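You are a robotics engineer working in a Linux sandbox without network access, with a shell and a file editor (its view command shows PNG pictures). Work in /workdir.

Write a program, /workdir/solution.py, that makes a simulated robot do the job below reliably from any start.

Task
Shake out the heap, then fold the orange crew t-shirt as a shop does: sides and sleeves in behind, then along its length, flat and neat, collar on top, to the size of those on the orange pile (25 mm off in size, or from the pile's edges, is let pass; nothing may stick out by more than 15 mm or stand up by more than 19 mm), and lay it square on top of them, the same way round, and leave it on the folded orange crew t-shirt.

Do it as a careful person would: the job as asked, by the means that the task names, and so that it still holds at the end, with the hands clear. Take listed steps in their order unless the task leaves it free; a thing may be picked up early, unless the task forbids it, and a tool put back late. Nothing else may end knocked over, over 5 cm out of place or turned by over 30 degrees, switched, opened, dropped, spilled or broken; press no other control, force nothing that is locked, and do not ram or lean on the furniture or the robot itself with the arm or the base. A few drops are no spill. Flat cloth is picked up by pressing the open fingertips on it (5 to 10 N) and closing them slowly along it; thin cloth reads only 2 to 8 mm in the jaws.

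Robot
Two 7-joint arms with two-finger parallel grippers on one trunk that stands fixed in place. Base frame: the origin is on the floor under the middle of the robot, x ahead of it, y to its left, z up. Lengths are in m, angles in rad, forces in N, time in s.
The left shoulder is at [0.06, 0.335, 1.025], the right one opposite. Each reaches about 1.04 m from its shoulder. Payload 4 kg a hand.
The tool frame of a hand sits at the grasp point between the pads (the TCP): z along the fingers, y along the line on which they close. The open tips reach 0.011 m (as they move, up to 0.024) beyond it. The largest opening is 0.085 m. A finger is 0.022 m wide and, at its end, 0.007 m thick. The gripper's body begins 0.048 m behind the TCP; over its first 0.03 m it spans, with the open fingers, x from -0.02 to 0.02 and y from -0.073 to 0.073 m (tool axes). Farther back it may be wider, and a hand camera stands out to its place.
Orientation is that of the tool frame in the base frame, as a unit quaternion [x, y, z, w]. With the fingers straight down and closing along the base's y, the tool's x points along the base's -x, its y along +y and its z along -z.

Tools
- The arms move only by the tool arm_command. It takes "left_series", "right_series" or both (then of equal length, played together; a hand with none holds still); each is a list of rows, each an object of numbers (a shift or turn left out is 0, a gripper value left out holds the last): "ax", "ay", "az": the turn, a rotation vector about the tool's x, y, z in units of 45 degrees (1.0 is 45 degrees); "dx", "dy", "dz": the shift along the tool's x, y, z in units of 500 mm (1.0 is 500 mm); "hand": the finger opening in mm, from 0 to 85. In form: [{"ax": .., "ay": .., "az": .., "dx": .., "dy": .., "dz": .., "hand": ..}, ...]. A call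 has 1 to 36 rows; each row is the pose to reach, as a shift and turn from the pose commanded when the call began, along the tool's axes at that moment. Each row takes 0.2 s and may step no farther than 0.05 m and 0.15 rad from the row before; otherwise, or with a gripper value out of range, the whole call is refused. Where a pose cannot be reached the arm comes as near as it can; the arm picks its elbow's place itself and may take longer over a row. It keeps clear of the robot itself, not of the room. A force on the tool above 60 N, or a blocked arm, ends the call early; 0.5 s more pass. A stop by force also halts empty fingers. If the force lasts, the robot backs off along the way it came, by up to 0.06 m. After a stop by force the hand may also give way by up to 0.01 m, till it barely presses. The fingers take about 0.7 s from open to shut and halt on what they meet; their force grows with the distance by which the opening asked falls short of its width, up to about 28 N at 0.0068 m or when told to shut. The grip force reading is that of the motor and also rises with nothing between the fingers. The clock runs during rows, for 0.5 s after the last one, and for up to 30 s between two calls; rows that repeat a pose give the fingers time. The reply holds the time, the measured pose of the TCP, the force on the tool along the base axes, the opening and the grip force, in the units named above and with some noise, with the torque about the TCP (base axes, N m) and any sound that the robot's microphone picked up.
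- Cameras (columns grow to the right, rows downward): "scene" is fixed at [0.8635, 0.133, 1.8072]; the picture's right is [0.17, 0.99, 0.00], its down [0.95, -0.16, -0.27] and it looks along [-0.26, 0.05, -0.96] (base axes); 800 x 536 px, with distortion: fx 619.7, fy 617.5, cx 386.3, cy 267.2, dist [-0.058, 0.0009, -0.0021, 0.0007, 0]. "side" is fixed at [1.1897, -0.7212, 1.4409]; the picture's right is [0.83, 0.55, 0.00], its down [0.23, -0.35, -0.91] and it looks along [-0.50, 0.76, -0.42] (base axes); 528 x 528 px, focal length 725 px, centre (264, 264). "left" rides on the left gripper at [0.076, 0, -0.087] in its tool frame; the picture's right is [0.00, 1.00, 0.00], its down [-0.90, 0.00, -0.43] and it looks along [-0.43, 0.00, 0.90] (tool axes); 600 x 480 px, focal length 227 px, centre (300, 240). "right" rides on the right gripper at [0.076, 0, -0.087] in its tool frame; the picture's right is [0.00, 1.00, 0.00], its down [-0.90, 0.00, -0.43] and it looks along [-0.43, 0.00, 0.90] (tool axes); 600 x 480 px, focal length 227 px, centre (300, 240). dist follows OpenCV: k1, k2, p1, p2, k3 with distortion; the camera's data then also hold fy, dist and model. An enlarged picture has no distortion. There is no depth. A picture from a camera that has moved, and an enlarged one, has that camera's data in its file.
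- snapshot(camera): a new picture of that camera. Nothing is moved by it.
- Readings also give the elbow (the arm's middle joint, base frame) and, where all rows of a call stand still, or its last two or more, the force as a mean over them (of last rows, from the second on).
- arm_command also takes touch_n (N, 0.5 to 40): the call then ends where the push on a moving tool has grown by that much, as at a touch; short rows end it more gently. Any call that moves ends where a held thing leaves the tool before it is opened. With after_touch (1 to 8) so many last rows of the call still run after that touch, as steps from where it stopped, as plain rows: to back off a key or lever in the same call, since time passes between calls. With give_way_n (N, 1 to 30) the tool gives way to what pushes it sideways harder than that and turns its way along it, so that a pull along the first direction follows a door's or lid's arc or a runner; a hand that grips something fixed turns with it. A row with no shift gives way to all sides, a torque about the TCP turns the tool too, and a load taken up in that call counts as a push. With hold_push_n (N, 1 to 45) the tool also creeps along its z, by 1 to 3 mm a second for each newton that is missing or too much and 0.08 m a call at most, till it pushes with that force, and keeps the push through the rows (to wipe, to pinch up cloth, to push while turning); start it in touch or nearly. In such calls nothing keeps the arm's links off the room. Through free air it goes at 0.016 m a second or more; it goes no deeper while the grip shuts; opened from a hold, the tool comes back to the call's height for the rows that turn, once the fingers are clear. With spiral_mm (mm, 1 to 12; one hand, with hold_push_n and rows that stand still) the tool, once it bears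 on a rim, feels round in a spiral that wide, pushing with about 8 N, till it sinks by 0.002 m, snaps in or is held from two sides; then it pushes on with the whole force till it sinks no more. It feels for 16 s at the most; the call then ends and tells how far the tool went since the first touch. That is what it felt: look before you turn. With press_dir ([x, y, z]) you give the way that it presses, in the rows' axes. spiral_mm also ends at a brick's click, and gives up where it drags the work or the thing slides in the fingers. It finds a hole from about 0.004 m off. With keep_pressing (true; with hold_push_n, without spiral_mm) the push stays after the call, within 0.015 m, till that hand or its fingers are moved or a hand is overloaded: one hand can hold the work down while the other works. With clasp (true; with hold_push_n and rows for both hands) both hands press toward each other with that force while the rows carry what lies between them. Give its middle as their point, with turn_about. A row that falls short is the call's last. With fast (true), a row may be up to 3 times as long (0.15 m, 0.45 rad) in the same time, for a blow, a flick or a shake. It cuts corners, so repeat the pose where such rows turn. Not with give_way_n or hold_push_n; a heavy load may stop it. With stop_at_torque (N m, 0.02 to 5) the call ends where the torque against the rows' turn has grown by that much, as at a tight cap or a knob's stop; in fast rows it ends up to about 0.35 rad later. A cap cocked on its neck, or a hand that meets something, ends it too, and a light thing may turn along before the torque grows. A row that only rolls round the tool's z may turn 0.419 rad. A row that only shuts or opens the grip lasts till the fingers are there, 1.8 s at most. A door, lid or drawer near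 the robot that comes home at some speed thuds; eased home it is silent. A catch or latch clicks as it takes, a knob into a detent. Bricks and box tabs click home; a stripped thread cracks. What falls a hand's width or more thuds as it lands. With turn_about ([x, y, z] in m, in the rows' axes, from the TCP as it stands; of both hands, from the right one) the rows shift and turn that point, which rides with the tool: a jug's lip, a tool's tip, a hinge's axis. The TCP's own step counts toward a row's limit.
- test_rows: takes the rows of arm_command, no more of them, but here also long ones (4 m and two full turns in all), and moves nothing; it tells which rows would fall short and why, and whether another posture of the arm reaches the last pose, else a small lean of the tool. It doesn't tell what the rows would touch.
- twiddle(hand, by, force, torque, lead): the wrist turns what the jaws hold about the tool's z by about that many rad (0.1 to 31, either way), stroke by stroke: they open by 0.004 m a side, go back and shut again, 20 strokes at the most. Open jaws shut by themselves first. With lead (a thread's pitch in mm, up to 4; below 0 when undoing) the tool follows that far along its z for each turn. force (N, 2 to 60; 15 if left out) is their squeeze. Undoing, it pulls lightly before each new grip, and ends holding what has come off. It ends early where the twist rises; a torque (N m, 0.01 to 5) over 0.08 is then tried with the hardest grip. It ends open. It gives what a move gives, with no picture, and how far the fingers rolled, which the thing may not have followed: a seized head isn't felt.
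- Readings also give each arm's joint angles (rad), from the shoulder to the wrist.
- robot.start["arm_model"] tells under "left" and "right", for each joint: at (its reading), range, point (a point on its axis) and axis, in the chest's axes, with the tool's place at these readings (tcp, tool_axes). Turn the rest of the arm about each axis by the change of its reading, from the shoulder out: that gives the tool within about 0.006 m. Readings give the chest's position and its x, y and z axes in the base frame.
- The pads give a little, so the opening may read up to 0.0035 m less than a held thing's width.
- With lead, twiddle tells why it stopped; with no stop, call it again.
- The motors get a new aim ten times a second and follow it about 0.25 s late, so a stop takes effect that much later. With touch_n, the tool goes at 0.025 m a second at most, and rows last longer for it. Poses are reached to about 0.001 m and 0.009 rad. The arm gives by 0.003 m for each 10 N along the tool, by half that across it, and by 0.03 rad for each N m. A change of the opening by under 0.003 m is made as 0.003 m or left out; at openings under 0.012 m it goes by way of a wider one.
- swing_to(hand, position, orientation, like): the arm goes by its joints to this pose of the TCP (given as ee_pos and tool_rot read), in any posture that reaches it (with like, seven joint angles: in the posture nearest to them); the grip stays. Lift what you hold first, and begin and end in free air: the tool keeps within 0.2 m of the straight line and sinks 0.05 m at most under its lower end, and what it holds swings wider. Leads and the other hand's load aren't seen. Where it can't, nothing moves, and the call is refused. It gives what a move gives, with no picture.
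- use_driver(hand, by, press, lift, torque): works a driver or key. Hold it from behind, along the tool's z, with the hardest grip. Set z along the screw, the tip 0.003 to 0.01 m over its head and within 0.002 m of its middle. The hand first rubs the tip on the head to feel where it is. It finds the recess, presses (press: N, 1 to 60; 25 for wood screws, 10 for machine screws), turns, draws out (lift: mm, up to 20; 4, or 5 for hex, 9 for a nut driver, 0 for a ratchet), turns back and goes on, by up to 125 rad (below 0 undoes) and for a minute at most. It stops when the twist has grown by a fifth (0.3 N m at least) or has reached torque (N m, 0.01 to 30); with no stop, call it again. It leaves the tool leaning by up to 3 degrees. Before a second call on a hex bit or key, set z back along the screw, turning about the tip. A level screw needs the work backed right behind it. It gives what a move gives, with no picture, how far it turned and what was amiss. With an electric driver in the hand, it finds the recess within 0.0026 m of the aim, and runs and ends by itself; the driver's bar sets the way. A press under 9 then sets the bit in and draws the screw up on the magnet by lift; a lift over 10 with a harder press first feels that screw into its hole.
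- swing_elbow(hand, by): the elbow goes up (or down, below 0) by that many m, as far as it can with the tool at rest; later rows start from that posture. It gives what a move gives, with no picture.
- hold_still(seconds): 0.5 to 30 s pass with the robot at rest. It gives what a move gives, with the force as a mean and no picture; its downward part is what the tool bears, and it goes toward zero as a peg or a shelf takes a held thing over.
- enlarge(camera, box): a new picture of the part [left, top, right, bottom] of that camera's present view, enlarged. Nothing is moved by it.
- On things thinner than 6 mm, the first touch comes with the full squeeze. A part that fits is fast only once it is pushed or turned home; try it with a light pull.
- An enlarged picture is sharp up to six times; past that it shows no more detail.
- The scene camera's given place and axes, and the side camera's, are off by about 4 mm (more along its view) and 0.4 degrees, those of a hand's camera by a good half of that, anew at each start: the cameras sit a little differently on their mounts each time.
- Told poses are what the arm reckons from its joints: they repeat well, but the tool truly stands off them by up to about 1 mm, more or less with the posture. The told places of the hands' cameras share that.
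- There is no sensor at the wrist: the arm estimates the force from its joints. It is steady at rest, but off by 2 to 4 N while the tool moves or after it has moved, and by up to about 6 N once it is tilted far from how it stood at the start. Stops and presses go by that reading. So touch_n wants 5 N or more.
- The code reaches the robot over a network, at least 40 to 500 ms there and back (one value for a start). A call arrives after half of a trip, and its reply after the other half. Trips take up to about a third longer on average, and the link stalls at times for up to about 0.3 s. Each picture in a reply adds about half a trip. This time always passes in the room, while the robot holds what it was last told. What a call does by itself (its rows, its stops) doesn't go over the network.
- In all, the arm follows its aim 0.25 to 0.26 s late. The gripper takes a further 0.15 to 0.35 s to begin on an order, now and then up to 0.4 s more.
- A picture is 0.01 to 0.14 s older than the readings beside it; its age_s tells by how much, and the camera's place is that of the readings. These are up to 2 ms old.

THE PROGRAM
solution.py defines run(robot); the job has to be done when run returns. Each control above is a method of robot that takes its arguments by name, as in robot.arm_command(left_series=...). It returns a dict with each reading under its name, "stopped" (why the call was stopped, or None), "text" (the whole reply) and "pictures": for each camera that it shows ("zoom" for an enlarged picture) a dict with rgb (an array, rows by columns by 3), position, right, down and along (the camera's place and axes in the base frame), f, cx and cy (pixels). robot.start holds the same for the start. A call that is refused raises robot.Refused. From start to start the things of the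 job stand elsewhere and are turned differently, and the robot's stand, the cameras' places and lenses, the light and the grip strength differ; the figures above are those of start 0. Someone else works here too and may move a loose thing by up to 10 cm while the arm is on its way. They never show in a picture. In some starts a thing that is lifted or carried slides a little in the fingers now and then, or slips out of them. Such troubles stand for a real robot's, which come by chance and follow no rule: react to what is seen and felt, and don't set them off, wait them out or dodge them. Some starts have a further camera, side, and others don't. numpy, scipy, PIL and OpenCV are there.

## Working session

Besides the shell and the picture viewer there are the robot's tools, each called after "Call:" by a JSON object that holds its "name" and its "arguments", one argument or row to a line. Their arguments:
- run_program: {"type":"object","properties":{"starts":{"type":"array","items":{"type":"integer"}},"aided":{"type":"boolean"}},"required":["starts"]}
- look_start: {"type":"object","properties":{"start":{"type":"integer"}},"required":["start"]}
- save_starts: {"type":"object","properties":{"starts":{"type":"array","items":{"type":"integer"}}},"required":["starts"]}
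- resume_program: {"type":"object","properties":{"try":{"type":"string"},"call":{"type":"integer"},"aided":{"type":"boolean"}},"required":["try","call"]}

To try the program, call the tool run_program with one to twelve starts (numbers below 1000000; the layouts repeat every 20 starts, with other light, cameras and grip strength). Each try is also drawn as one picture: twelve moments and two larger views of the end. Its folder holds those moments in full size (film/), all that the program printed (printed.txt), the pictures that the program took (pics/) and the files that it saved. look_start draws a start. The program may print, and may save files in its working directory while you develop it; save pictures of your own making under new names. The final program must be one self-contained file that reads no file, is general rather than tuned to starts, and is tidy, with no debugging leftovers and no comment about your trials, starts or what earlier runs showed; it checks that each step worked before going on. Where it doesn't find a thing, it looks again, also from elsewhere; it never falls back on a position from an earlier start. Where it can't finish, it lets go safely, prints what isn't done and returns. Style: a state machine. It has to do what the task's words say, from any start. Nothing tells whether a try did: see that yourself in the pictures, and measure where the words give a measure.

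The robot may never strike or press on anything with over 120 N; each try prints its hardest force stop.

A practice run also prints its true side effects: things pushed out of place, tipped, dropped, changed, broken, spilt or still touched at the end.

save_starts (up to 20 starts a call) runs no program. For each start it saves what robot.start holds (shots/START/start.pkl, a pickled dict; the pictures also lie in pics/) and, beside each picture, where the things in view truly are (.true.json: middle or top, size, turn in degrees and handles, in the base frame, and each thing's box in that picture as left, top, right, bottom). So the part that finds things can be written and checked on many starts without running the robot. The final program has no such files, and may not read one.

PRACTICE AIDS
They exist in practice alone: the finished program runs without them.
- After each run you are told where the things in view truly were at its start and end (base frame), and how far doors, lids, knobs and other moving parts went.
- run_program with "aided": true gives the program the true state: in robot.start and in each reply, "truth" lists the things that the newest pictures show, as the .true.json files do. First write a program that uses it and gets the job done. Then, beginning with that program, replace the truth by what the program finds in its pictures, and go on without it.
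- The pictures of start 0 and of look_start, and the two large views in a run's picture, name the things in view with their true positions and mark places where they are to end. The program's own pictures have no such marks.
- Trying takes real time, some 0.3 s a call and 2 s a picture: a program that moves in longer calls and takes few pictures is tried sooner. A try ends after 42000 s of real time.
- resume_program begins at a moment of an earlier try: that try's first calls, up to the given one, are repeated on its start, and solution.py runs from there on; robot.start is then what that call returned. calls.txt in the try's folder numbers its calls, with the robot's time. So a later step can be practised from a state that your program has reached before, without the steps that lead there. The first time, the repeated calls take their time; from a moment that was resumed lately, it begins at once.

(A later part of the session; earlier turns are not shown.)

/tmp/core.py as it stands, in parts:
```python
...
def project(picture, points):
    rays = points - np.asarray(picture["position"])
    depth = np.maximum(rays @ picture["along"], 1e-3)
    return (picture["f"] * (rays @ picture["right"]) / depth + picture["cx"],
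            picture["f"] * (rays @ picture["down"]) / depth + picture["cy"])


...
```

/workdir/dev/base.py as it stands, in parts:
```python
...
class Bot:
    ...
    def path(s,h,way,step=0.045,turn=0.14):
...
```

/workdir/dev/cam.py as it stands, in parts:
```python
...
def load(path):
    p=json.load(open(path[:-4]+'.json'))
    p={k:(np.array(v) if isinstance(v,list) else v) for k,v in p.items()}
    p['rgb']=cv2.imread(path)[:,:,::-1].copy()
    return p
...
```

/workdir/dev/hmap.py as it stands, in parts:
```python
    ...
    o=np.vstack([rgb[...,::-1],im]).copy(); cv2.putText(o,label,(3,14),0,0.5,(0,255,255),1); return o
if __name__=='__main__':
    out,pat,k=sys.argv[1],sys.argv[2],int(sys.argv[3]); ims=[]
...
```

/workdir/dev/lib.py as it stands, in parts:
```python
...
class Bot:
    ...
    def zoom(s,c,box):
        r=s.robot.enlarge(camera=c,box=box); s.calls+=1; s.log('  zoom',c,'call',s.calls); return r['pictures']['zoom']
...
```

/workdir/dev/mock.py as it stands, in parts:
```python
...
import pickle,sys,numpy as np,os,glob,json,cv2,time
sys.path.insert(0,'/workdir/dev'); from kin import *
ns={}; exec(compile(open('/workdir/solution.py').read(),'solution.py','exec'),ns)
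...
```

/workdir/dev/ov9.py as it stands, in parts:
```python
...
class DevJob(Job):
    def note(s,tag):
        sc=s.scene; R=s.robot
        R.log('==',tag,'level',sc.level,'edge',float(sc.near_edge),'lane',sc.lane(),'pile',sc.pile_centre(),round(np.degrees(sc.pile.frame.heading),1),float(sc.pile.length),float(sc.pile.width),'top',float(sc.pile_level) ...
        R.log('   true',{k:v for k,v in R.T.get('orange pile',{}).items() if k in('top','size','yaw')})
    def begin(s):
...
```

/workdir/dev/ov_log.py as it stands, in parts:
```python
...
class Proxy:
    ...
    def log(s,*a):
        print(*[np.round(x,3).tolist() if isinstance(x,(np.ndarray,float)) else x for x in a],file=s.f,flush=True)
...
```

View /workdir/view/h1.png

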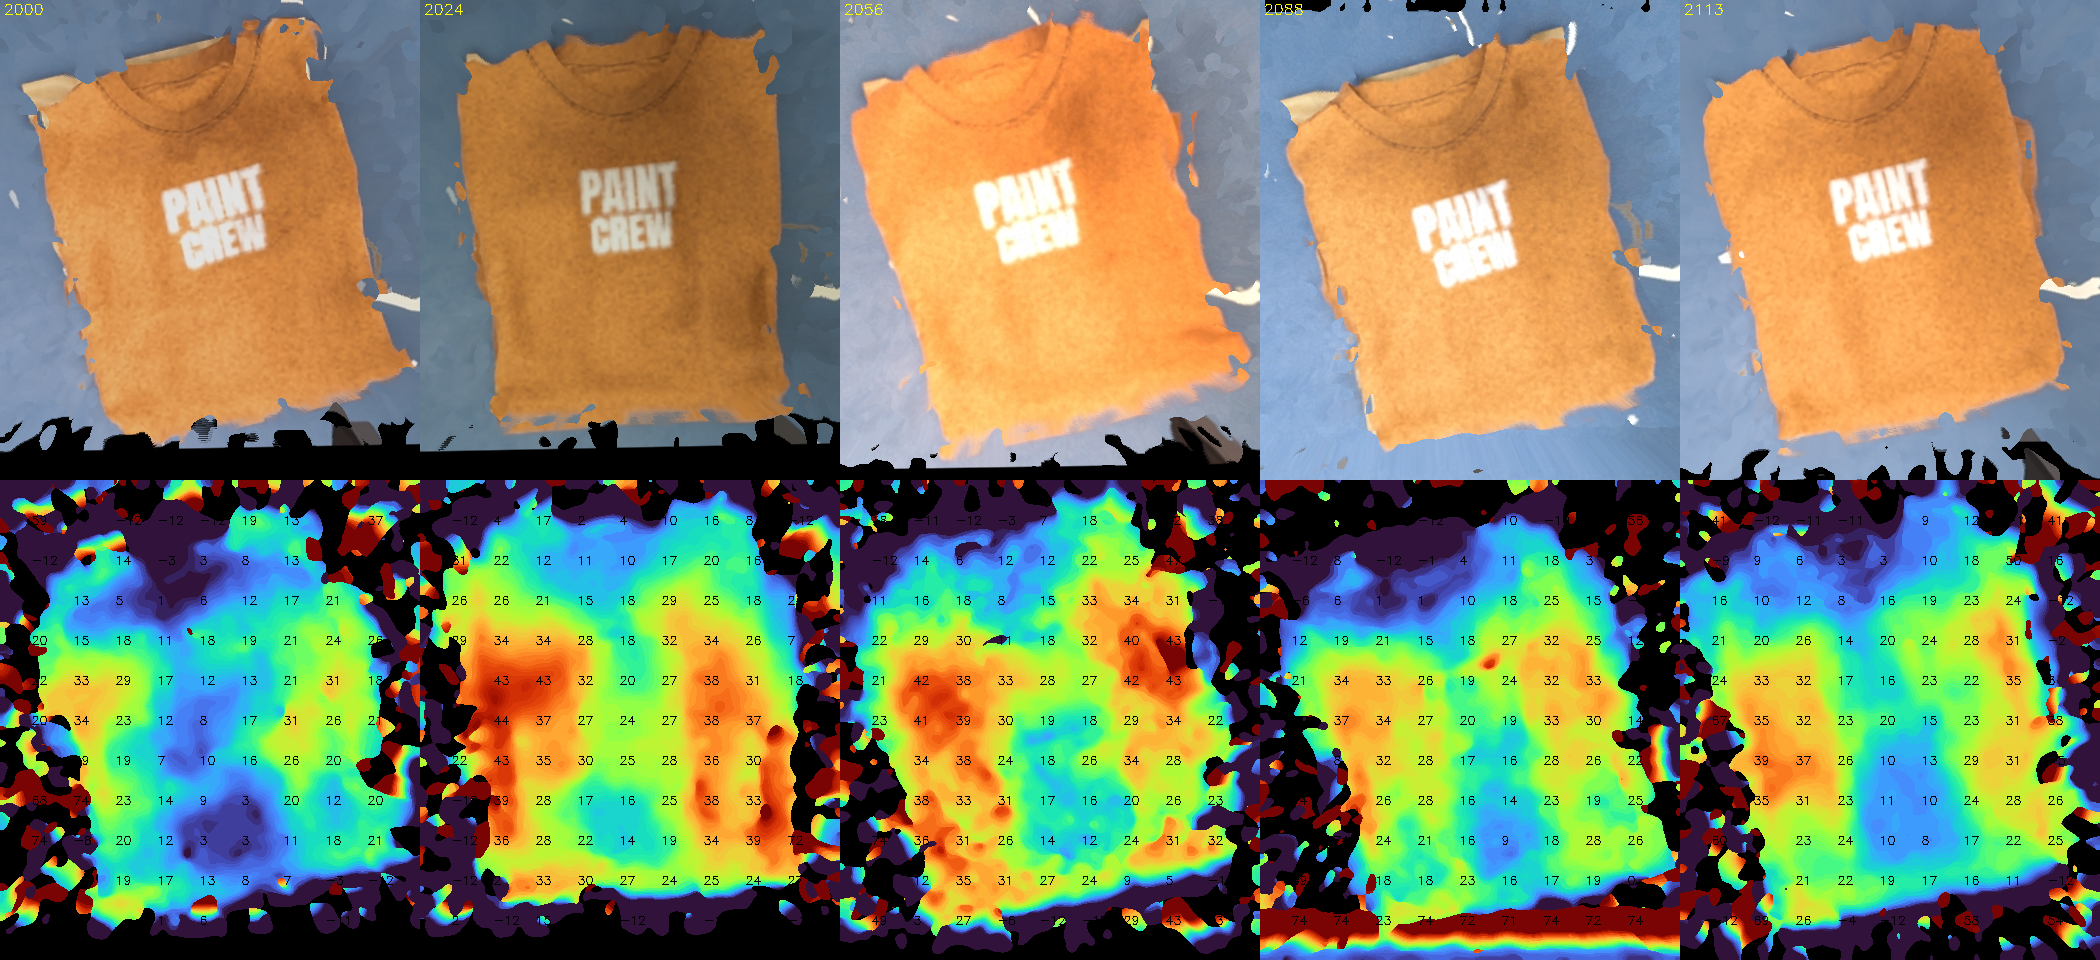

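View /workdir/view/b.png

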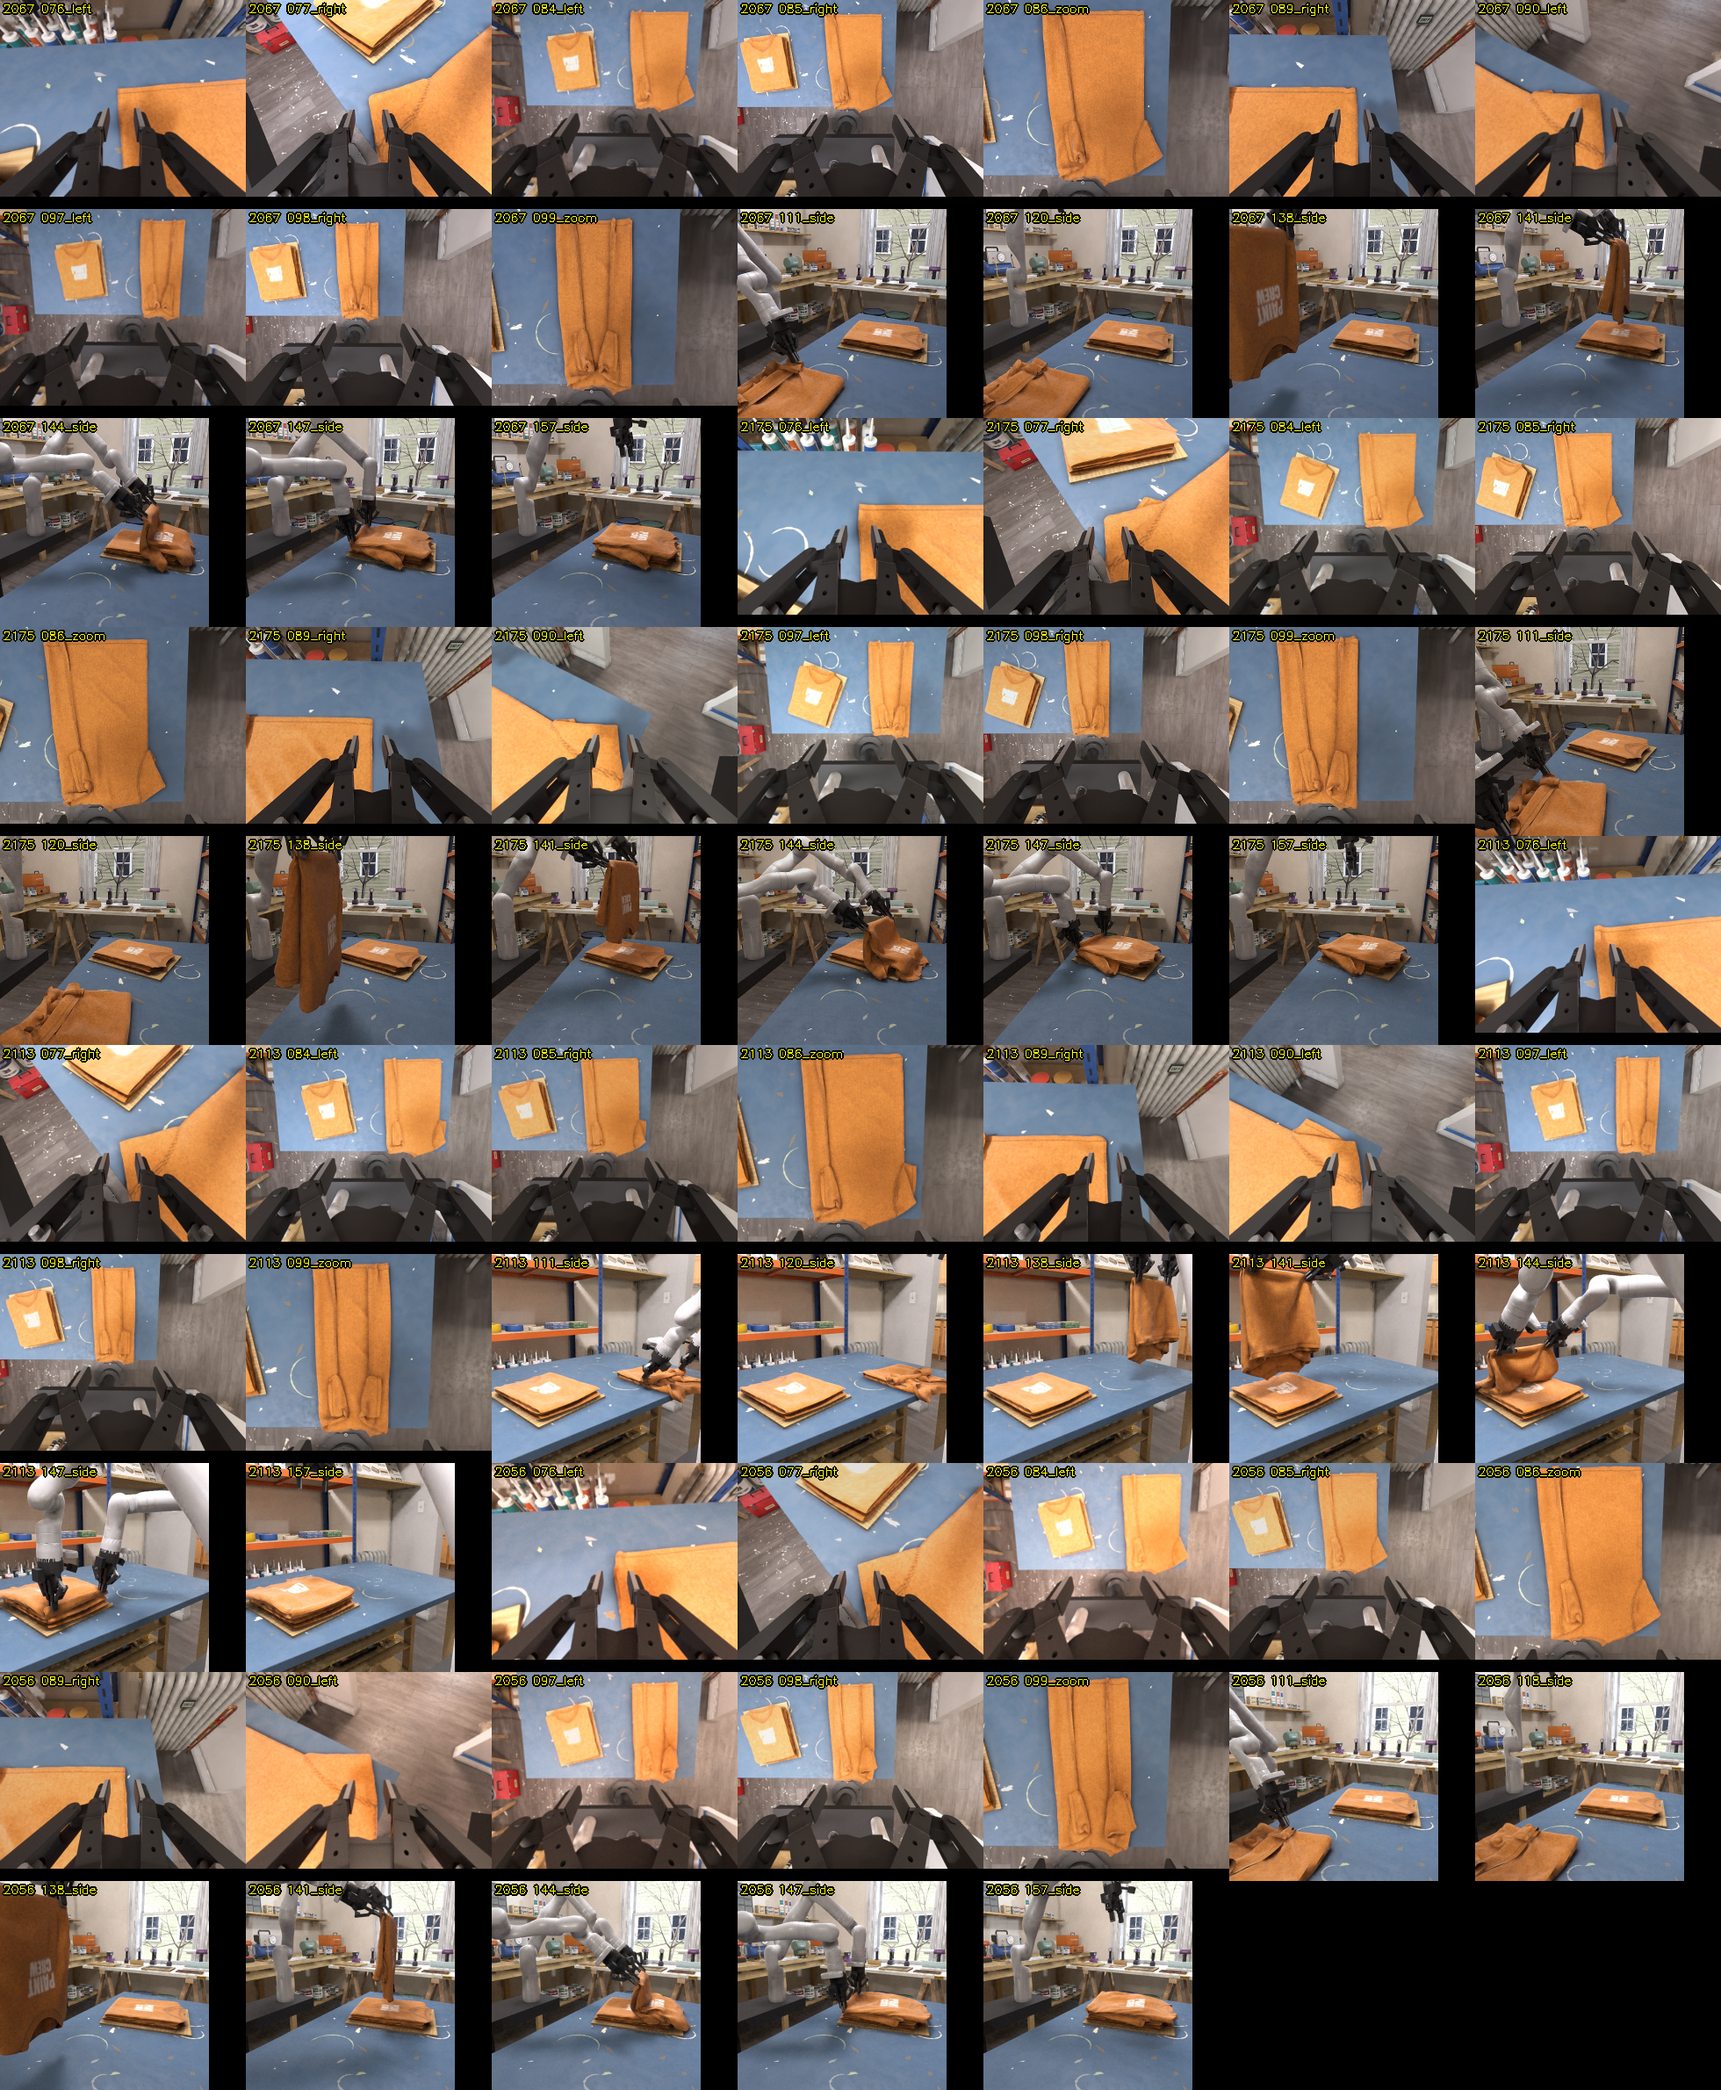

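```bash
cd /workdir && python3 dev/tv.py view/a.png 6 runs/011_start2067,runs/011_start2175,runs/011_start2113,runs/011_start2024 0.33,0.8,-0.44,0.2,0.002 0.75 'right.*spread/look@0' 'enlarge.*fold_side@0' 'enlarge.*fold_side@1' >/dev/null; python3 dev/pk.py view/b.png 5 400 'runs/011_start2000,runs/011_start2024,runs/011_start2056,runs/011_start2067,runs/011_start2088,runs/011_start2113,runs/011_start2129,runs/011_start2154,runs/011_start2175' 'enlarge.*pair@0'; python3 - <<'E'
import cv2
a=cv2.imread('/workdir/view/a.png'); print(a.shape)
E
```

```text
(470, 1920, 3)
```

View /workdir/view/a.png

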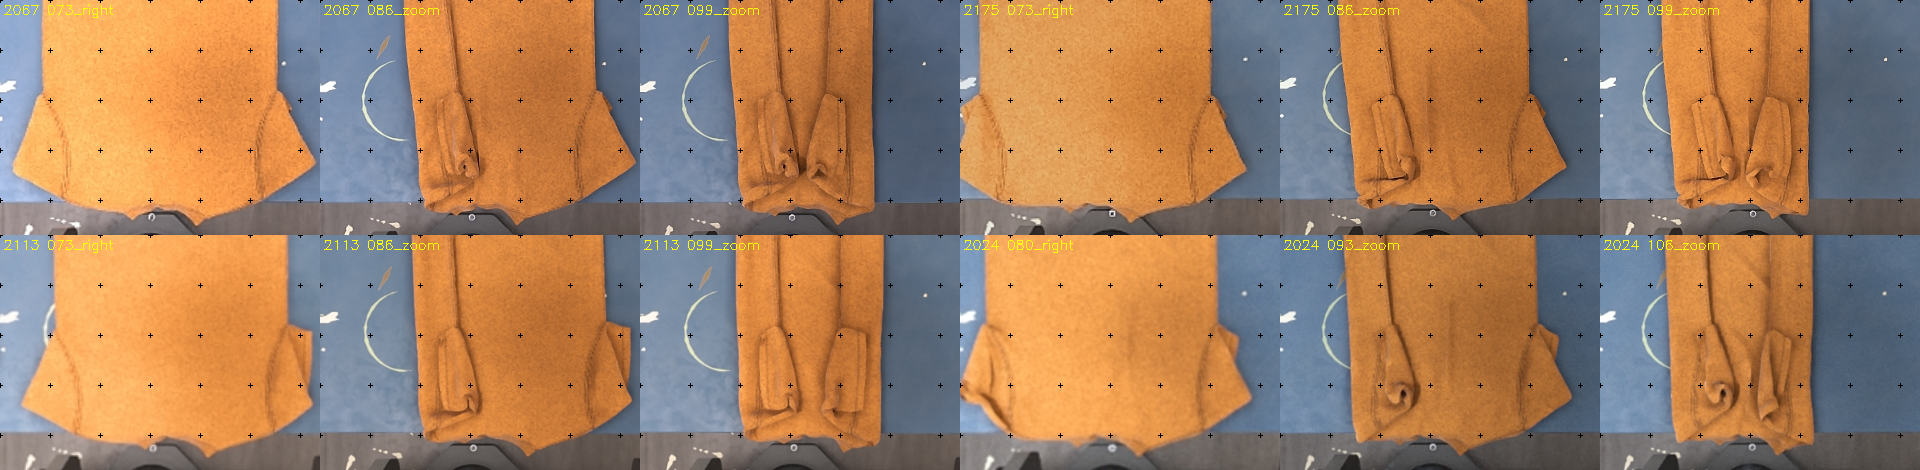

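View /workdir/view/b.png

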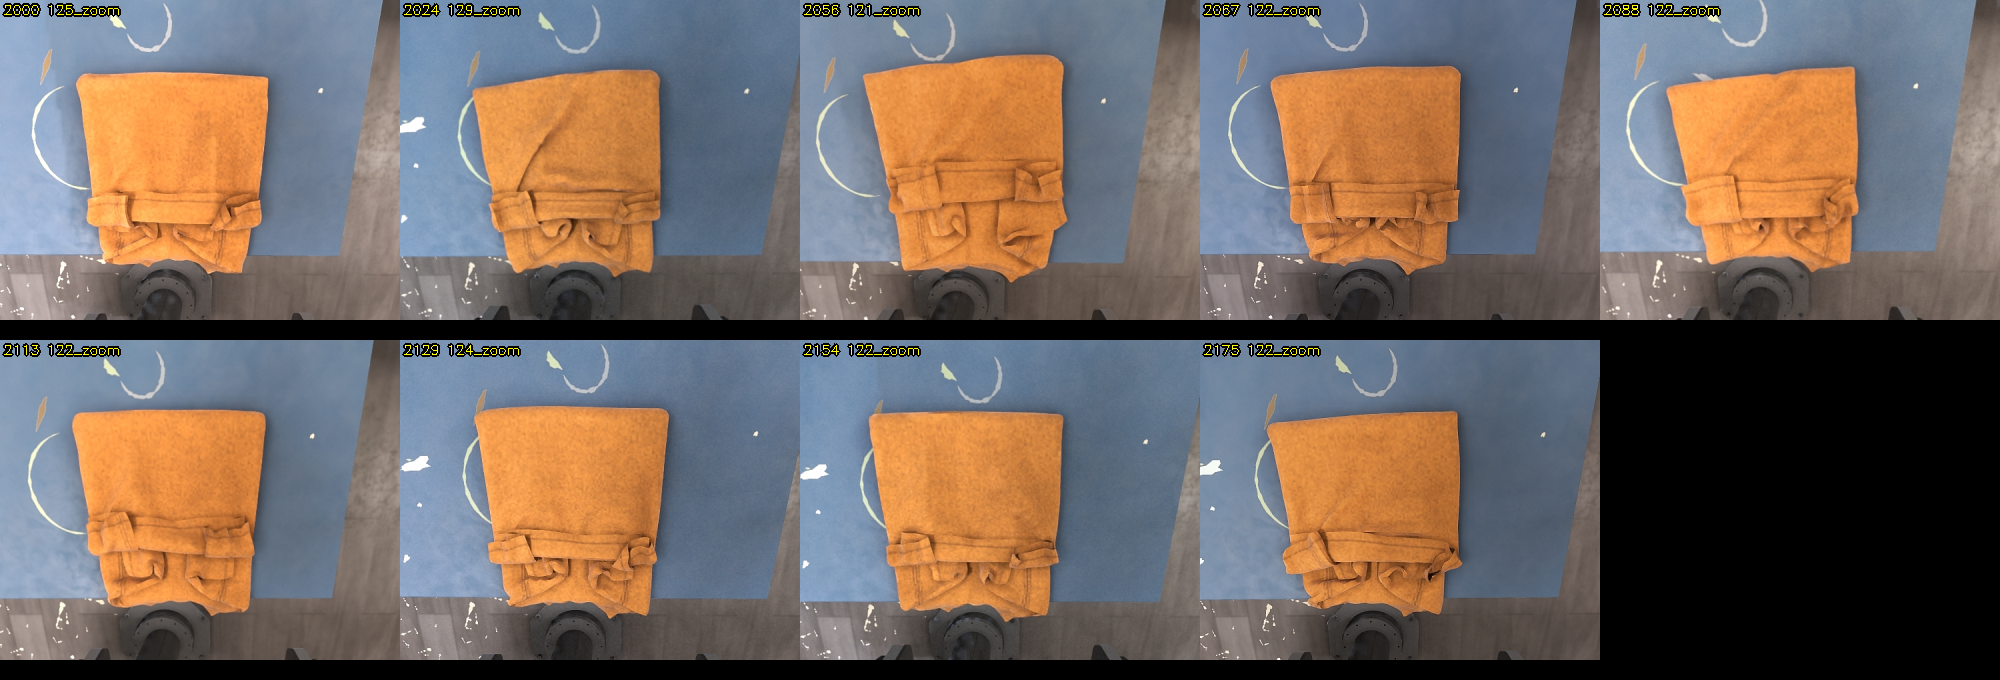

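```bash
cd /workdir && cat > dev/ktrace.py <<'E'
"""key points relative to the hands through the carry"""
import sys,glob,re,ast,numpy as np
for d in [x for g in sys.argv[1].split(',') for x in sorted(glob.glob(g))]:
    L=open(d+'/log.txt').read().split('\n'); on=False; print('==',d[-4:],[l for l in L if l.startswith('VAR')])
    for i,l in enumerate(L):
        if l.startswith('== STATE'): on=l.split()[-1] in sys.argv[2].split(',')
        if on and l.startswith('#') and re.search(sys.argv[3],l):
            m=re.search(r'L (\[.*?\]) ([\d.]+) .* R (\[.*?\]) ([\d.]+)',l); a,b=np.array(eval(m[1])),np.array(eval(m[3]))
            k=next(x for x in L[i:] if x.startswith('     K')); K=np.array(eval(k[7:k.rindex(']')+1]))
            o=(a+b)/2; ac=(a-b); ac[2]=0; ac/=np.linalg.norm(ac); al=np.array([ac[1],-ac[0],0])
            r=np.round(np.c_[(K-o)@al,(K-o)@ac,(K-o)[:,2]]*1000).astype(int)
            print('%-5s z%4d w%3d g%4.1f/%4.1f'%(l.split()[0],o[2]*1000,np.linalg.norm(a-b)*1000,float(m[2]),float(m[4])),' | '.join('%4d %4d %4d'%tuple(p) for p in r),k.split()[-1])
E
python3 dev/ktrace.py runs/011_start2000,runs/011_start2067,runs/011_start2113,runs/011_start2175,runs/011_start2129,runs/011_start2182,runs/011_start2210 carry 'grasp\[1\]|carry/carry\[|carry\[|through|release'
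```

```text
== 2000 ["VAR 0 ('B', 0.4, 0.022, 0.025, 0.01)"]
#109  z 761 w257 g 7.9/ 6.9 -149   86   22 | -185 -104   17 | -239  -45   -9 | -221  104  -10 | -300    0  -42 0.793
#112  z1198 w256 g 7.9/ 6.9  -14   98 -274 |   -8  -98 -272 |   -4  -51 -263 |    1   97 -241 |   16    4 -342 1.225
#115  z1198 w258 g 7.6/ 6.9  -11  115 -278 |    5  -98 -274 |   -4  -54 -261 |    1  110 -245 |    8   -4 -339 1.218
#118  z 935 w256 g 7.3/ 6.3   98  110 -143 |   89 -113 -140 |   80  -65 -146 |   86  110 -134 |  178  -15 -147 0.953
#121  z 805 w258 g 7.3/ 6.3  251  118   -4 |  239 -120   -3 |  245  -62  -17 |  230  114    0 |  334  -10  -16 0.831
#125  z 894 w259 g45.2/45.2  260  115  -93 |  249 -123  -92 |  254  -65 -105 |  240  111  -88 |  343  -14 -104 0.828
== 2067 ["VAR 7 ('B', 0.4, 0.006, 0.03, 0.01)"]
#109  z 763 w246 g 7.2/ 7.2 -136   75   19 | -161 -100   15 | -224  -49   -8 | -216   50  -14 | -303    3  -33 0.793
#112  z1197 w243 g 7.2/ 7.2  -31   77 -287 |  -33 -118 -274 |  -20  -50 -241 |  -23   49 -235 |   -1    9 -330 1.225
#115  z1198 w242 g 6.8/ 7.2   -6   88 -293 |    2 -122 -280 |   -2  -52 -237 |   -5   57 -244 |   19   -1 -327 1.217
#118  z 934 w241 g 6.5/ 6.8  119   79 -144 |  104 -175 -187 |  102  -67 -139 |  100   68 -145 |  197   -3 -182 0.95
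#121  z 805 w243 g 6.5/ 6.8  257   95  -11 |  245 -180  -47 |  228  -64   -8 |  235   69   -6 |  324   10  -16 0.831
#125  z 892 w244 g45.2/44.8  267   93  -99 |  253 -182 -134 |  238  -66  -95 |  247   66  -93 |  335    7 -103 0.824
== 2113 ["VAR 13 ('B', 0.4, 0.022, 0.045, 0.01)"]
#109  z 764 w221 g 7.2/ 6.8 -127   84   17 | -149  -66   16 | -249  -88  -12 | -242   62   -6 | -318   -8  -42 0.794
#112  z1197 w219 g 7.2/ 6.8  -32   85 -275 |  -39 -114 -280 |  -17  -86 -273 |  -21   64 -268 |    0   -5 -356 1.217
#115  z1198 w218 g 7.2/ 6.1  -16  110 -279 |  -15 -100 -287 |    3  -72 -268 |   -6   95 -271 |   18    1 -352 1.218
#118  z 936 w216 g 6.8/ 5.1   89  103 -146 |   96 -126 -147 |  111  -89 -145 |   95   88 -147 |  192  -11 -189 0.955
#121  z 806 w220 g 6.8/ 5.1  250  115  -13 |  253 -121  -16 |  260  -91  -14 |  256   96  -16 |  354    4  -16 0.826
#125  z 893 w222 g44.8/45.2  261  113 -101 |  264 -124 -103 |  271  -94 -101 |  268   93 -104 |  365    0 -103 0.826
== 2175 ["VAR 15 ('B', 0.4, 0.006, 0.02, 0.06)"]
#109  z 762 w268 g 7.0/ 7.4 -146  100   21 | -242 -111   12 | -236  -66  -11 | -232   42   -3 | -309    5  -44 0.795
#112  z1198 w267 g 7.0/ 7.4  -29  113 -281 |  -32 -127 -262 |  -29  -75 -273 |  -15   58 -255 |    1   26 -348 1.221
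#115  z1198 w268 g 6.6/ 7.0  -10  126 -285 |  -15 -128 -264 |  -15  -68 -269 |    3   77 -260 |   20   20 -344 1.218
#118  z 933 w267 g 6.2/ 6.6  148  119 -169 |  113 -193 -176 |  127  -84 -144 |  147   80 -141 |  212   15 -192 0.952
#121  z 806 w264 g 6.2/ 6.2  265  129  -10 |  222 -200  -52 |  256  -81  -10 |  247   84  -11 |  342   26  -16 0.831
#125  z 893 w265 g45.2/45.6  273  136  -97 |  233 -194 -140 |  267  -74  -98 |  256   91  -98 |  352   33 -103 0.821
== 2129 ["VAR 9 ('B', 0.4, 0.014, 0.04, 0.02)"]
#109  z 762 w226 g 7.6/ 6.8 -158   75   26 | -214 -114   20 | -249  -83   -5 | -239   62   -7 | -313   -3  -41 0.797
#112  z1198 w225 g 7.6/ 6.8   -4  101 -272 |   -8 -101 -267 |   -2  -72 -268 |   -2   61 -264 |   26    1 -348 1.223
#115  z1198 w225 g 7.6/ 6.5   -9   98 -275 |  -28  -80 -264 |  -23  -60 -254 |  -14   64 -265 |   19  -15 -338 1.22
#118  z 933 w225 g 7.2/ 6.5  143   97 -137 |  120  -90 -143 |  120  -71 -144 |  140   62 -144 |  193  -11 -191 0.952
#121  z 806 w225 g 7.6/ 6.8  256  107   -8 |  255  -92   -4 |  259  -73  -10 |  257   68  -12 |  343    3  -16 0.835
#125  z 891 w225 g45.4/45.7  266  112  -93 |  266  -88  -90 |  269  -68  -96 |  268   72  -98 |  353    7 -101 0.824
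== 2182 ["VAR 2 ('A', 1.0, 0.014, 0.03, 0.01)"]
#109  z 762 w252 g 6.8/ 6.8  276   95  -17 |  257  -90  -10 |  211  -72  -13 |  153   86  -14 |  312    6  -20 0.79
#112  z1201 w249 g 6.8/ 6.8    6   88 -294 |   11  -97 -280 |    3  -80 -236 |   -7   87 -190 |   36    5 -319 1.228
#115  z1199 w250 g 6.8/ 6.5    7   98 -296 |    9  -96 -276 |    9  -81 -232 |   -5   92 -197 |   40   -6 -316 1.219
#118  z 934 w249 g 6.8/ 6.1  137   84 -145 |  118  -78 -136 |   85  -74 -139 |   84   78 -131 |  190  -10 -179 0.951
#121  z 806 w248 g 6.8/ 6.1  271   85   -7 |  252  -75   -1 |  226  -74  -10 |  202   78   -8 |  323    3  -16 0.83
#125  z 893 w247 g44.8/45.2  282   83  -95 |  264  -77  -88 |  237  -76  -97 |  213   74  -95 |  333    1 -103 0.827
== 2210 ["VAR 10 ('A', 0.35, 0.014, 0.03, 0.02)"]
#110  z 759 w236 g 8.0/ 7.2  257   83  -12 |  262  -51   -5 |  138  -46  -10 |  133   41   -9 |  317   -1  -18 0.791
#113  z1195 w234 g 7.6/ 7.2   -2   69 -262 |  -10  -73 -280 |   -9  -52 -194 |  -22   40 -153 |   26   -1 -314 1.224
#116  z1194 w234 g 7.6/ 7.2  -16   87 -271 |  -12  -64 -275 |  -15  -46 -189 |  -20   46 -163 |   22   -6 -315 1.219
#119  z 932 w236 g 7.6/ 6.8  132   75 -142 |  132  -72 -124 |   89  -46 -126 |   75   49 -122 |  187   -6 -190 0.958
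#122  z 802 w234 g 7.6/ 6.8  250   81   -5 |  238  -65   13 |  212  -44   -4 |  190   47   -9 |  321    1  -12 0.832
#126  z 890 w233 g45.6/44.8  261   82  -94 |  250  -63  -75 |  223  -42  -92 |  200   48  -97 |  331    3 -100 0.825
```

```bash
cd /workdir && cat > dev/final.py <<'E'
"""final.py out RUNGLOBS : end state in the pile's true frame; outline from both final zooms"""
import sys,glob,re,cv2,numpy as np,json,os
sys.path.insert(0,'/workdir/dev'); from cam import *; from hmap import sweep
def pile_of(d):
    k=int(d.split('start')[-1])%20
    f=sorted(glob.glob('/workdir/shots/%d/pics/*scene.true.json'%k)+glob.glob('/workdir/shots/%d/*scene.true.json'%k))[0]
    t=json.load(open(f)); t=t if isinstance(t,list) else next(v for v in t.values() if isinstance(v,list))
    p=next(x for x in t if x['name']=='orange pile'); return np.array(p['top'][:2]),np.radians(p['yaw']+90)
def measure(d,pair=None):
    c,h=pile_of(d); al=np.array([np.cos(h),np.sin(h)]); ac=np.array([-al[1],al[0]])
    fs=pair or sorted(glob.glob(d+'/pics/*zoom.png'))[-2:]; ps=[load(f) for f in fs]
    A,B=np.meshgrid(np.arange(0.23,-0.23,-0.001),np.arange(0.2,-0.2,-0.001),indexing='ij'); XY=c+A[...,None]*al+B[...,None]*ac
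    ims=[cv2.remap(p['rgb'],*project(p,np.dstack([XY,np.full_like(A,0.8)])).astype(np.float32).transpose(2,0,1).copy(),cv2.INTER_LINEAR) for p in ps]
    M=[]
    for im in ims:
        r,g,b=cv2.split(cv2.GaussianBlur(im.astype(np.float32),(0,0),1)); w=(r-b)/(r+b+1); w0=np.median(w[150:300,80:120]); hue=(g-b)/np.maximum(r-b,1); h0=np.median(hue[150:300,80:120])
        m=(w>0.55*w0)&(hue<h0+0.16); m=cv2.morphologyEx(m.astype(np.uint8),cv2.MORPH_OPEN,np.ones((5,5))); 
        from scipy import ndimage as nd
        l,n=nd.label(m); M.append(nd.binary_fill_holes(l==np.argmax(np.bincount(l.ravel())[1:])+1))
    m=M[0]&M[1]; st=[0.13,0.08,0.03,-0.03,-0.08,-0.13,-0.165]
    rows=[int(round((0.23-s)*1000)) for s in st]; Ls=[B[r][m[r]].max() if m[r].any() else np.nan for r in rows]; Rs=[B[r][m[r]].min() if m[r].any() else np.nan for r in rows]
    cols=[200-int(s*1000) for s in (0.11,0,-0.11)]; near=[A[:,k][m[:,k]].min() for k in cols]
    f=lambda v:' '.join('%4d'%round(x*1000) if np.isfinite(x) else '   -' for x in v)
    txt='%s L %s | R %s | near %s far %4d | size %3d x %3d'%(d.split('start')[-1],f(Ls),f(Rs),f(near),A[m].max()*1000,(B[m].max()-B[m].min())*1000,(A[m].max()-A[m].min())*1000)
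    o=((ims[0].astype(int)+ims[1])//2).astype(np.uint8)[...,::-1].copy(); cv2.rectangle(o,(50,45),(350,415),(0,255,0),1); cv2.rectangle(o,(35,30),(365,430),(0,0,255),1); cv2.putText(o,d.split('start')[-1],(3,14),0,0.5,(0,255,255),1)
    return txt,o
if __name__=='__main__':
    ims=[]
    for d in [x for g in sys.argv[2].split(',') for x in sorted(glob.glob(g))]:
        try: t,o=measure(d)
        except Exception as e: print(d,repr(e)); continue
        print(t); ims.append(o)
    n=min(len(ims),4); ims+=[np.zeros_like(ims[0])]*(-len(ims)%n); cv2.imwrite(sys.argv[1],np.vstack([np.hstack(ims[i:i+n]) for i in range(0,len(ims),n)]))
E
ls shots | tr '\n' ' '; ls shots/0 shots/0/pics; python3 dev/final.py view/a.png 'runs/011_*'
```

```text
0 1 10 1000 1021 1042 1063 1084 11 1105 1128 1149 1172 1195 12 1216 1238 13 14 15 16 17 18 19 2 3 4 5 6 7 8 9 shots/0:
pics
start.pkl

shots/0/pics:
000_left.json
000_left.png
000_left.true.json
000_right.json
000_right.png
000_right.true.json
000_scene.json
000_scene.png
000_scene.true.json
000_side.json
000_side.png
000_side.true.json
2000 L  141  150  154  149  148  147  146 | R -143 -153 -157 -154 -147 -145 -147 | near -197 -197 -198 far  172 | size 313 x 371
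2024 L  163  164  162  159  149  145  145 | R -151 -153 -155 -152 -148 -147 -150 | near -188 -188 -193 far  190 | size 319 x 385
2056 L  170  173  169  161  156  155  154 | R -137 -154 -149 -149 -149 -151 -150 | near -191 -191 -186 far  198 | size 328 x 392
2067 L  149  155  155  149  146  144  143 | R -142 -145 -170 -162 -153 -150 -147 | near -196 -198 -197 far  178 | size 328 x 377
2088 L  146  148  149  145  141  141  139 | R -142 -150 -153 -148 -149 -151 -150 | near -192 -194 -193 far  177 | size 304 x 373
2113 L  165  169  164  158  156  152  148 | R -137 -152 -151 -146 -145 -146 -143 | near -187 -186 -178 far  195 | size 321 x 383
2129 L  163  165  160  149  144  136  134 | R -130 -136 -140 -138 -139 -140 -149 | near -194 -190 -188 far  193 | size 315 x 388
2154 L  158  165  166  158  155  156  156 | R -147 -148 -153 -149 -145 -145 -148 | near -187 -187 -188 far  194 | size 326 x 384
2175 L  165  172  168  159  156  154  150 | R -136 -141 -175 -152 -148 -145 -142 | near -197 -199 -201 far  184 | size 349 x 387
2182 L  166  182  177  161  157  152  149 | R -146 -151 -150 -148 -148 -149 -150 | near -189 -188 -182 far  182 | size 334 x 373
2210 L  162  172  168  157  152  150  145 | R -150 -147 -143 -141 -138 -138 -138 | near -194 -191 -184 far  177 | size 325 x 373
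2237 L  140  157  156  151  150  149  146 | R -151 -150 -153 -154 -151 -151 -154 | near -192 -191 -189 far  168 | size 315 x 364
```

View /workdir/view/a.png

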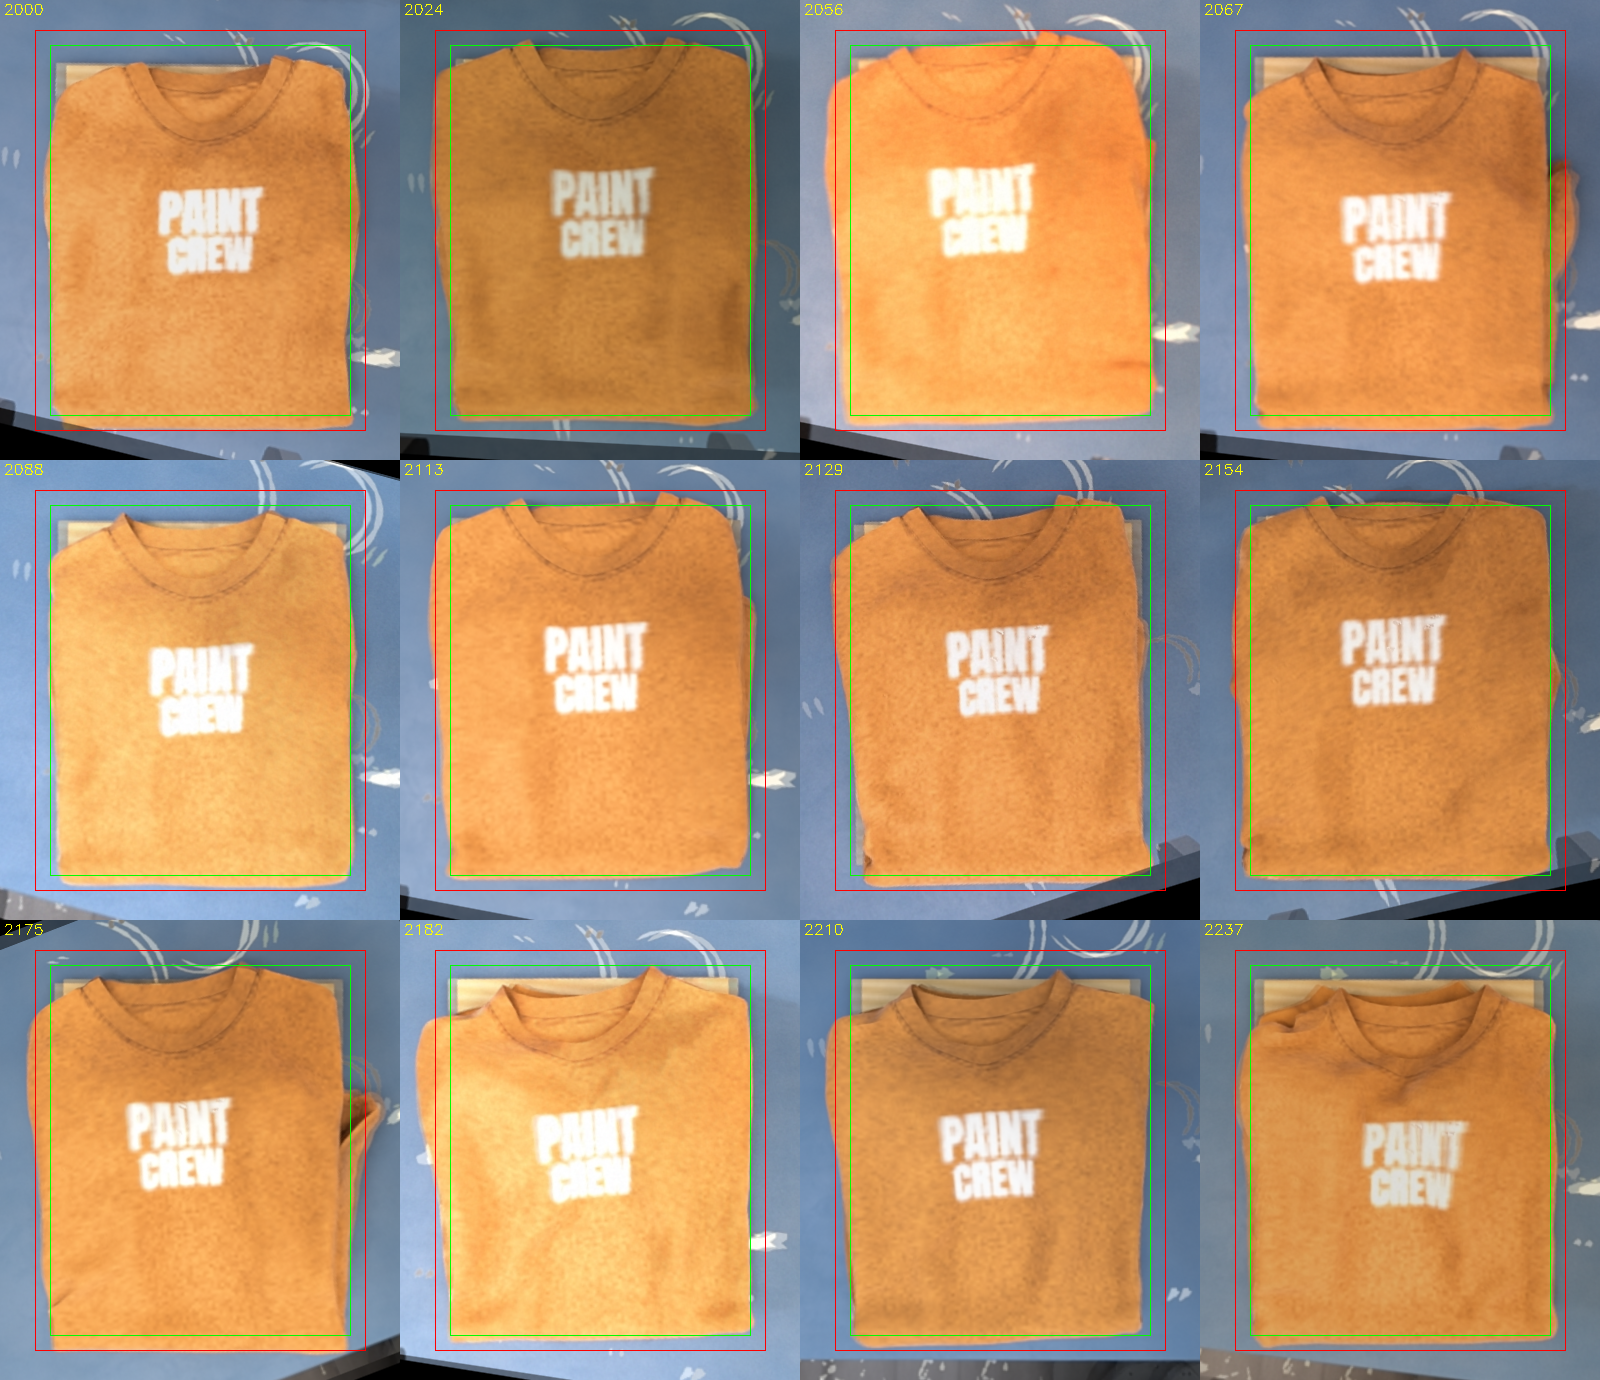

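```bash
cd /workdir && python3 - <<'E'
import glob,re
for d in sorted(glob.glob('runs/011_*')):
    L=open(d+'/log.txt').read().split('\n'); out=[]; k=None
    for l in L:
        if l.startswith('     K'): k=l.split()[-1]
        if l.startswith('== STATE fold_sides') or 'after side' in l or 'packet' in l or 'FINAL' in l: out.append(round((float(k)-(0.74 if 'FINAL' not in l else 0.788))*1000))
    print(d[-4:],out,[l.split()[-1] for l in L if l.startswith('== STATE')].count('spread'),[l[9:] for l in L if l.startswith('== STATE')][:12])
E
python3 dev/hmap.py view/h1.png 'enlarge.*pair' 0 runs/011_start2000,runs/011_start2113,runs/011_start2129,runs/011_start2210; python3 dev/hmap.py view/h2.png 'enlarge.*inspect' 0 runs/011_start2129,runs/011_start2154,runs/011_start2175,runs/011_start2210; python3 -c "
import cv2,numpy as np
a,b=cv2.imread('view/h1.png'),cv2.imread('view/h2.png'); cv2.imwrite('view/h1.png',np.vstack([a,b[480:]]))"
```

```text
2000 [20, 37, 50, 52, 40] 1 ['begin', 'survey', 'pick', 'trail', '<lambda>', 'hang_by_sleeves', 'survey', 'spread', 'survey', 'fold_sides', 'fold_length', 'carry']
2024 [34, 47, 47, 51, 41] 1 ['begin', 'survey', 'pick', 'trail', '<lambda>', 'hang_by_sleeves', 'survey', 'spread', 'survey', 'fold_sides', 'fold_length', 'carry']
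2056 [20, 29, 34, 52, 34] 1 ['begin', 'survey', 'pick', 'trail', '<lambda>', 'hang_by_sleeves', 'survey', 'spread', 'survey', 'fold_sides', 'fold_length', 'carry']
2067 [19, 46, 46, 53, 36] 1 ['begin', 'survey', 'pick', 'trail', '<lambda>', 'hang_by_sleeves', 'survey', 'spread', 'survey', 'fold_sides', 'fold_length', 'carry']
2088 [23, 37, 37, 59, 38] 1 ['begin', 'survey', 'pick', 'trail', '<lambda>', 'hang_by_sleeves', 'survey', 'spread', 'survey', 'fold_sides', 'fold_length', 'carry']
2113 [28, 40, 45, 54, 38] 1 ['begin', 'survey', 'pick', 'trail', '<lambda>', 'hang_by_sleeves', 'survey', 'spread', 'survey', 'fold_sides', 'fold_length', 'carry']
2129 [19, 35, 40, 55, 36] 1 ['begin', 'survey', 'pick', 'trail', '<lambda>', 'hang_by_sleeves', 'survey', 'spread', 'survey', 'fold_sides', 'fold_length', 'carry']
2154 [20, 36, 43, 55, 36] 1 ['begin', 'survey', 'pick', 'trail', '<lambda>', 'hang_by_sleeves', 'survey', 'spread', 'survey', 'fold_sides', 'fold_length', 'carry']
2175 [22, 40, 40, 54, 33] 1 ['begin', 'survey', 'pick', 'trail', '<lambda>', 'hang_by_sleeves', 'survey', 'spread', 'survey', 'fold_sides', 'fold_length', 'carry']
2182 [31, 39, 39, 36, 39] 1 ['begin', 'survey', 'pick', 'trail', '<lambda>', 'hang_by_sleeves', 'survey', 'spread', 'survey', 'fold_sides', 'fold_length', 'carry']
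2210 [22, 44, 51, 43, 37] 1 ['begin', 'survey', 'pick', 'trail', '<lambda>', 'hang_by_sleeves', 'survey', 'spread', 'survey', 'fold_sides', 'fold_length', 'carry']
2237 [21, 34, 43, 41, 47] 1 ['begin', 'survey', 'pick', 'trail', '<lambda>', 'hang_by_sleeves', 'survey', 'spread', 'survey', 'fold_sides', 'fold_length', 'carry']
```

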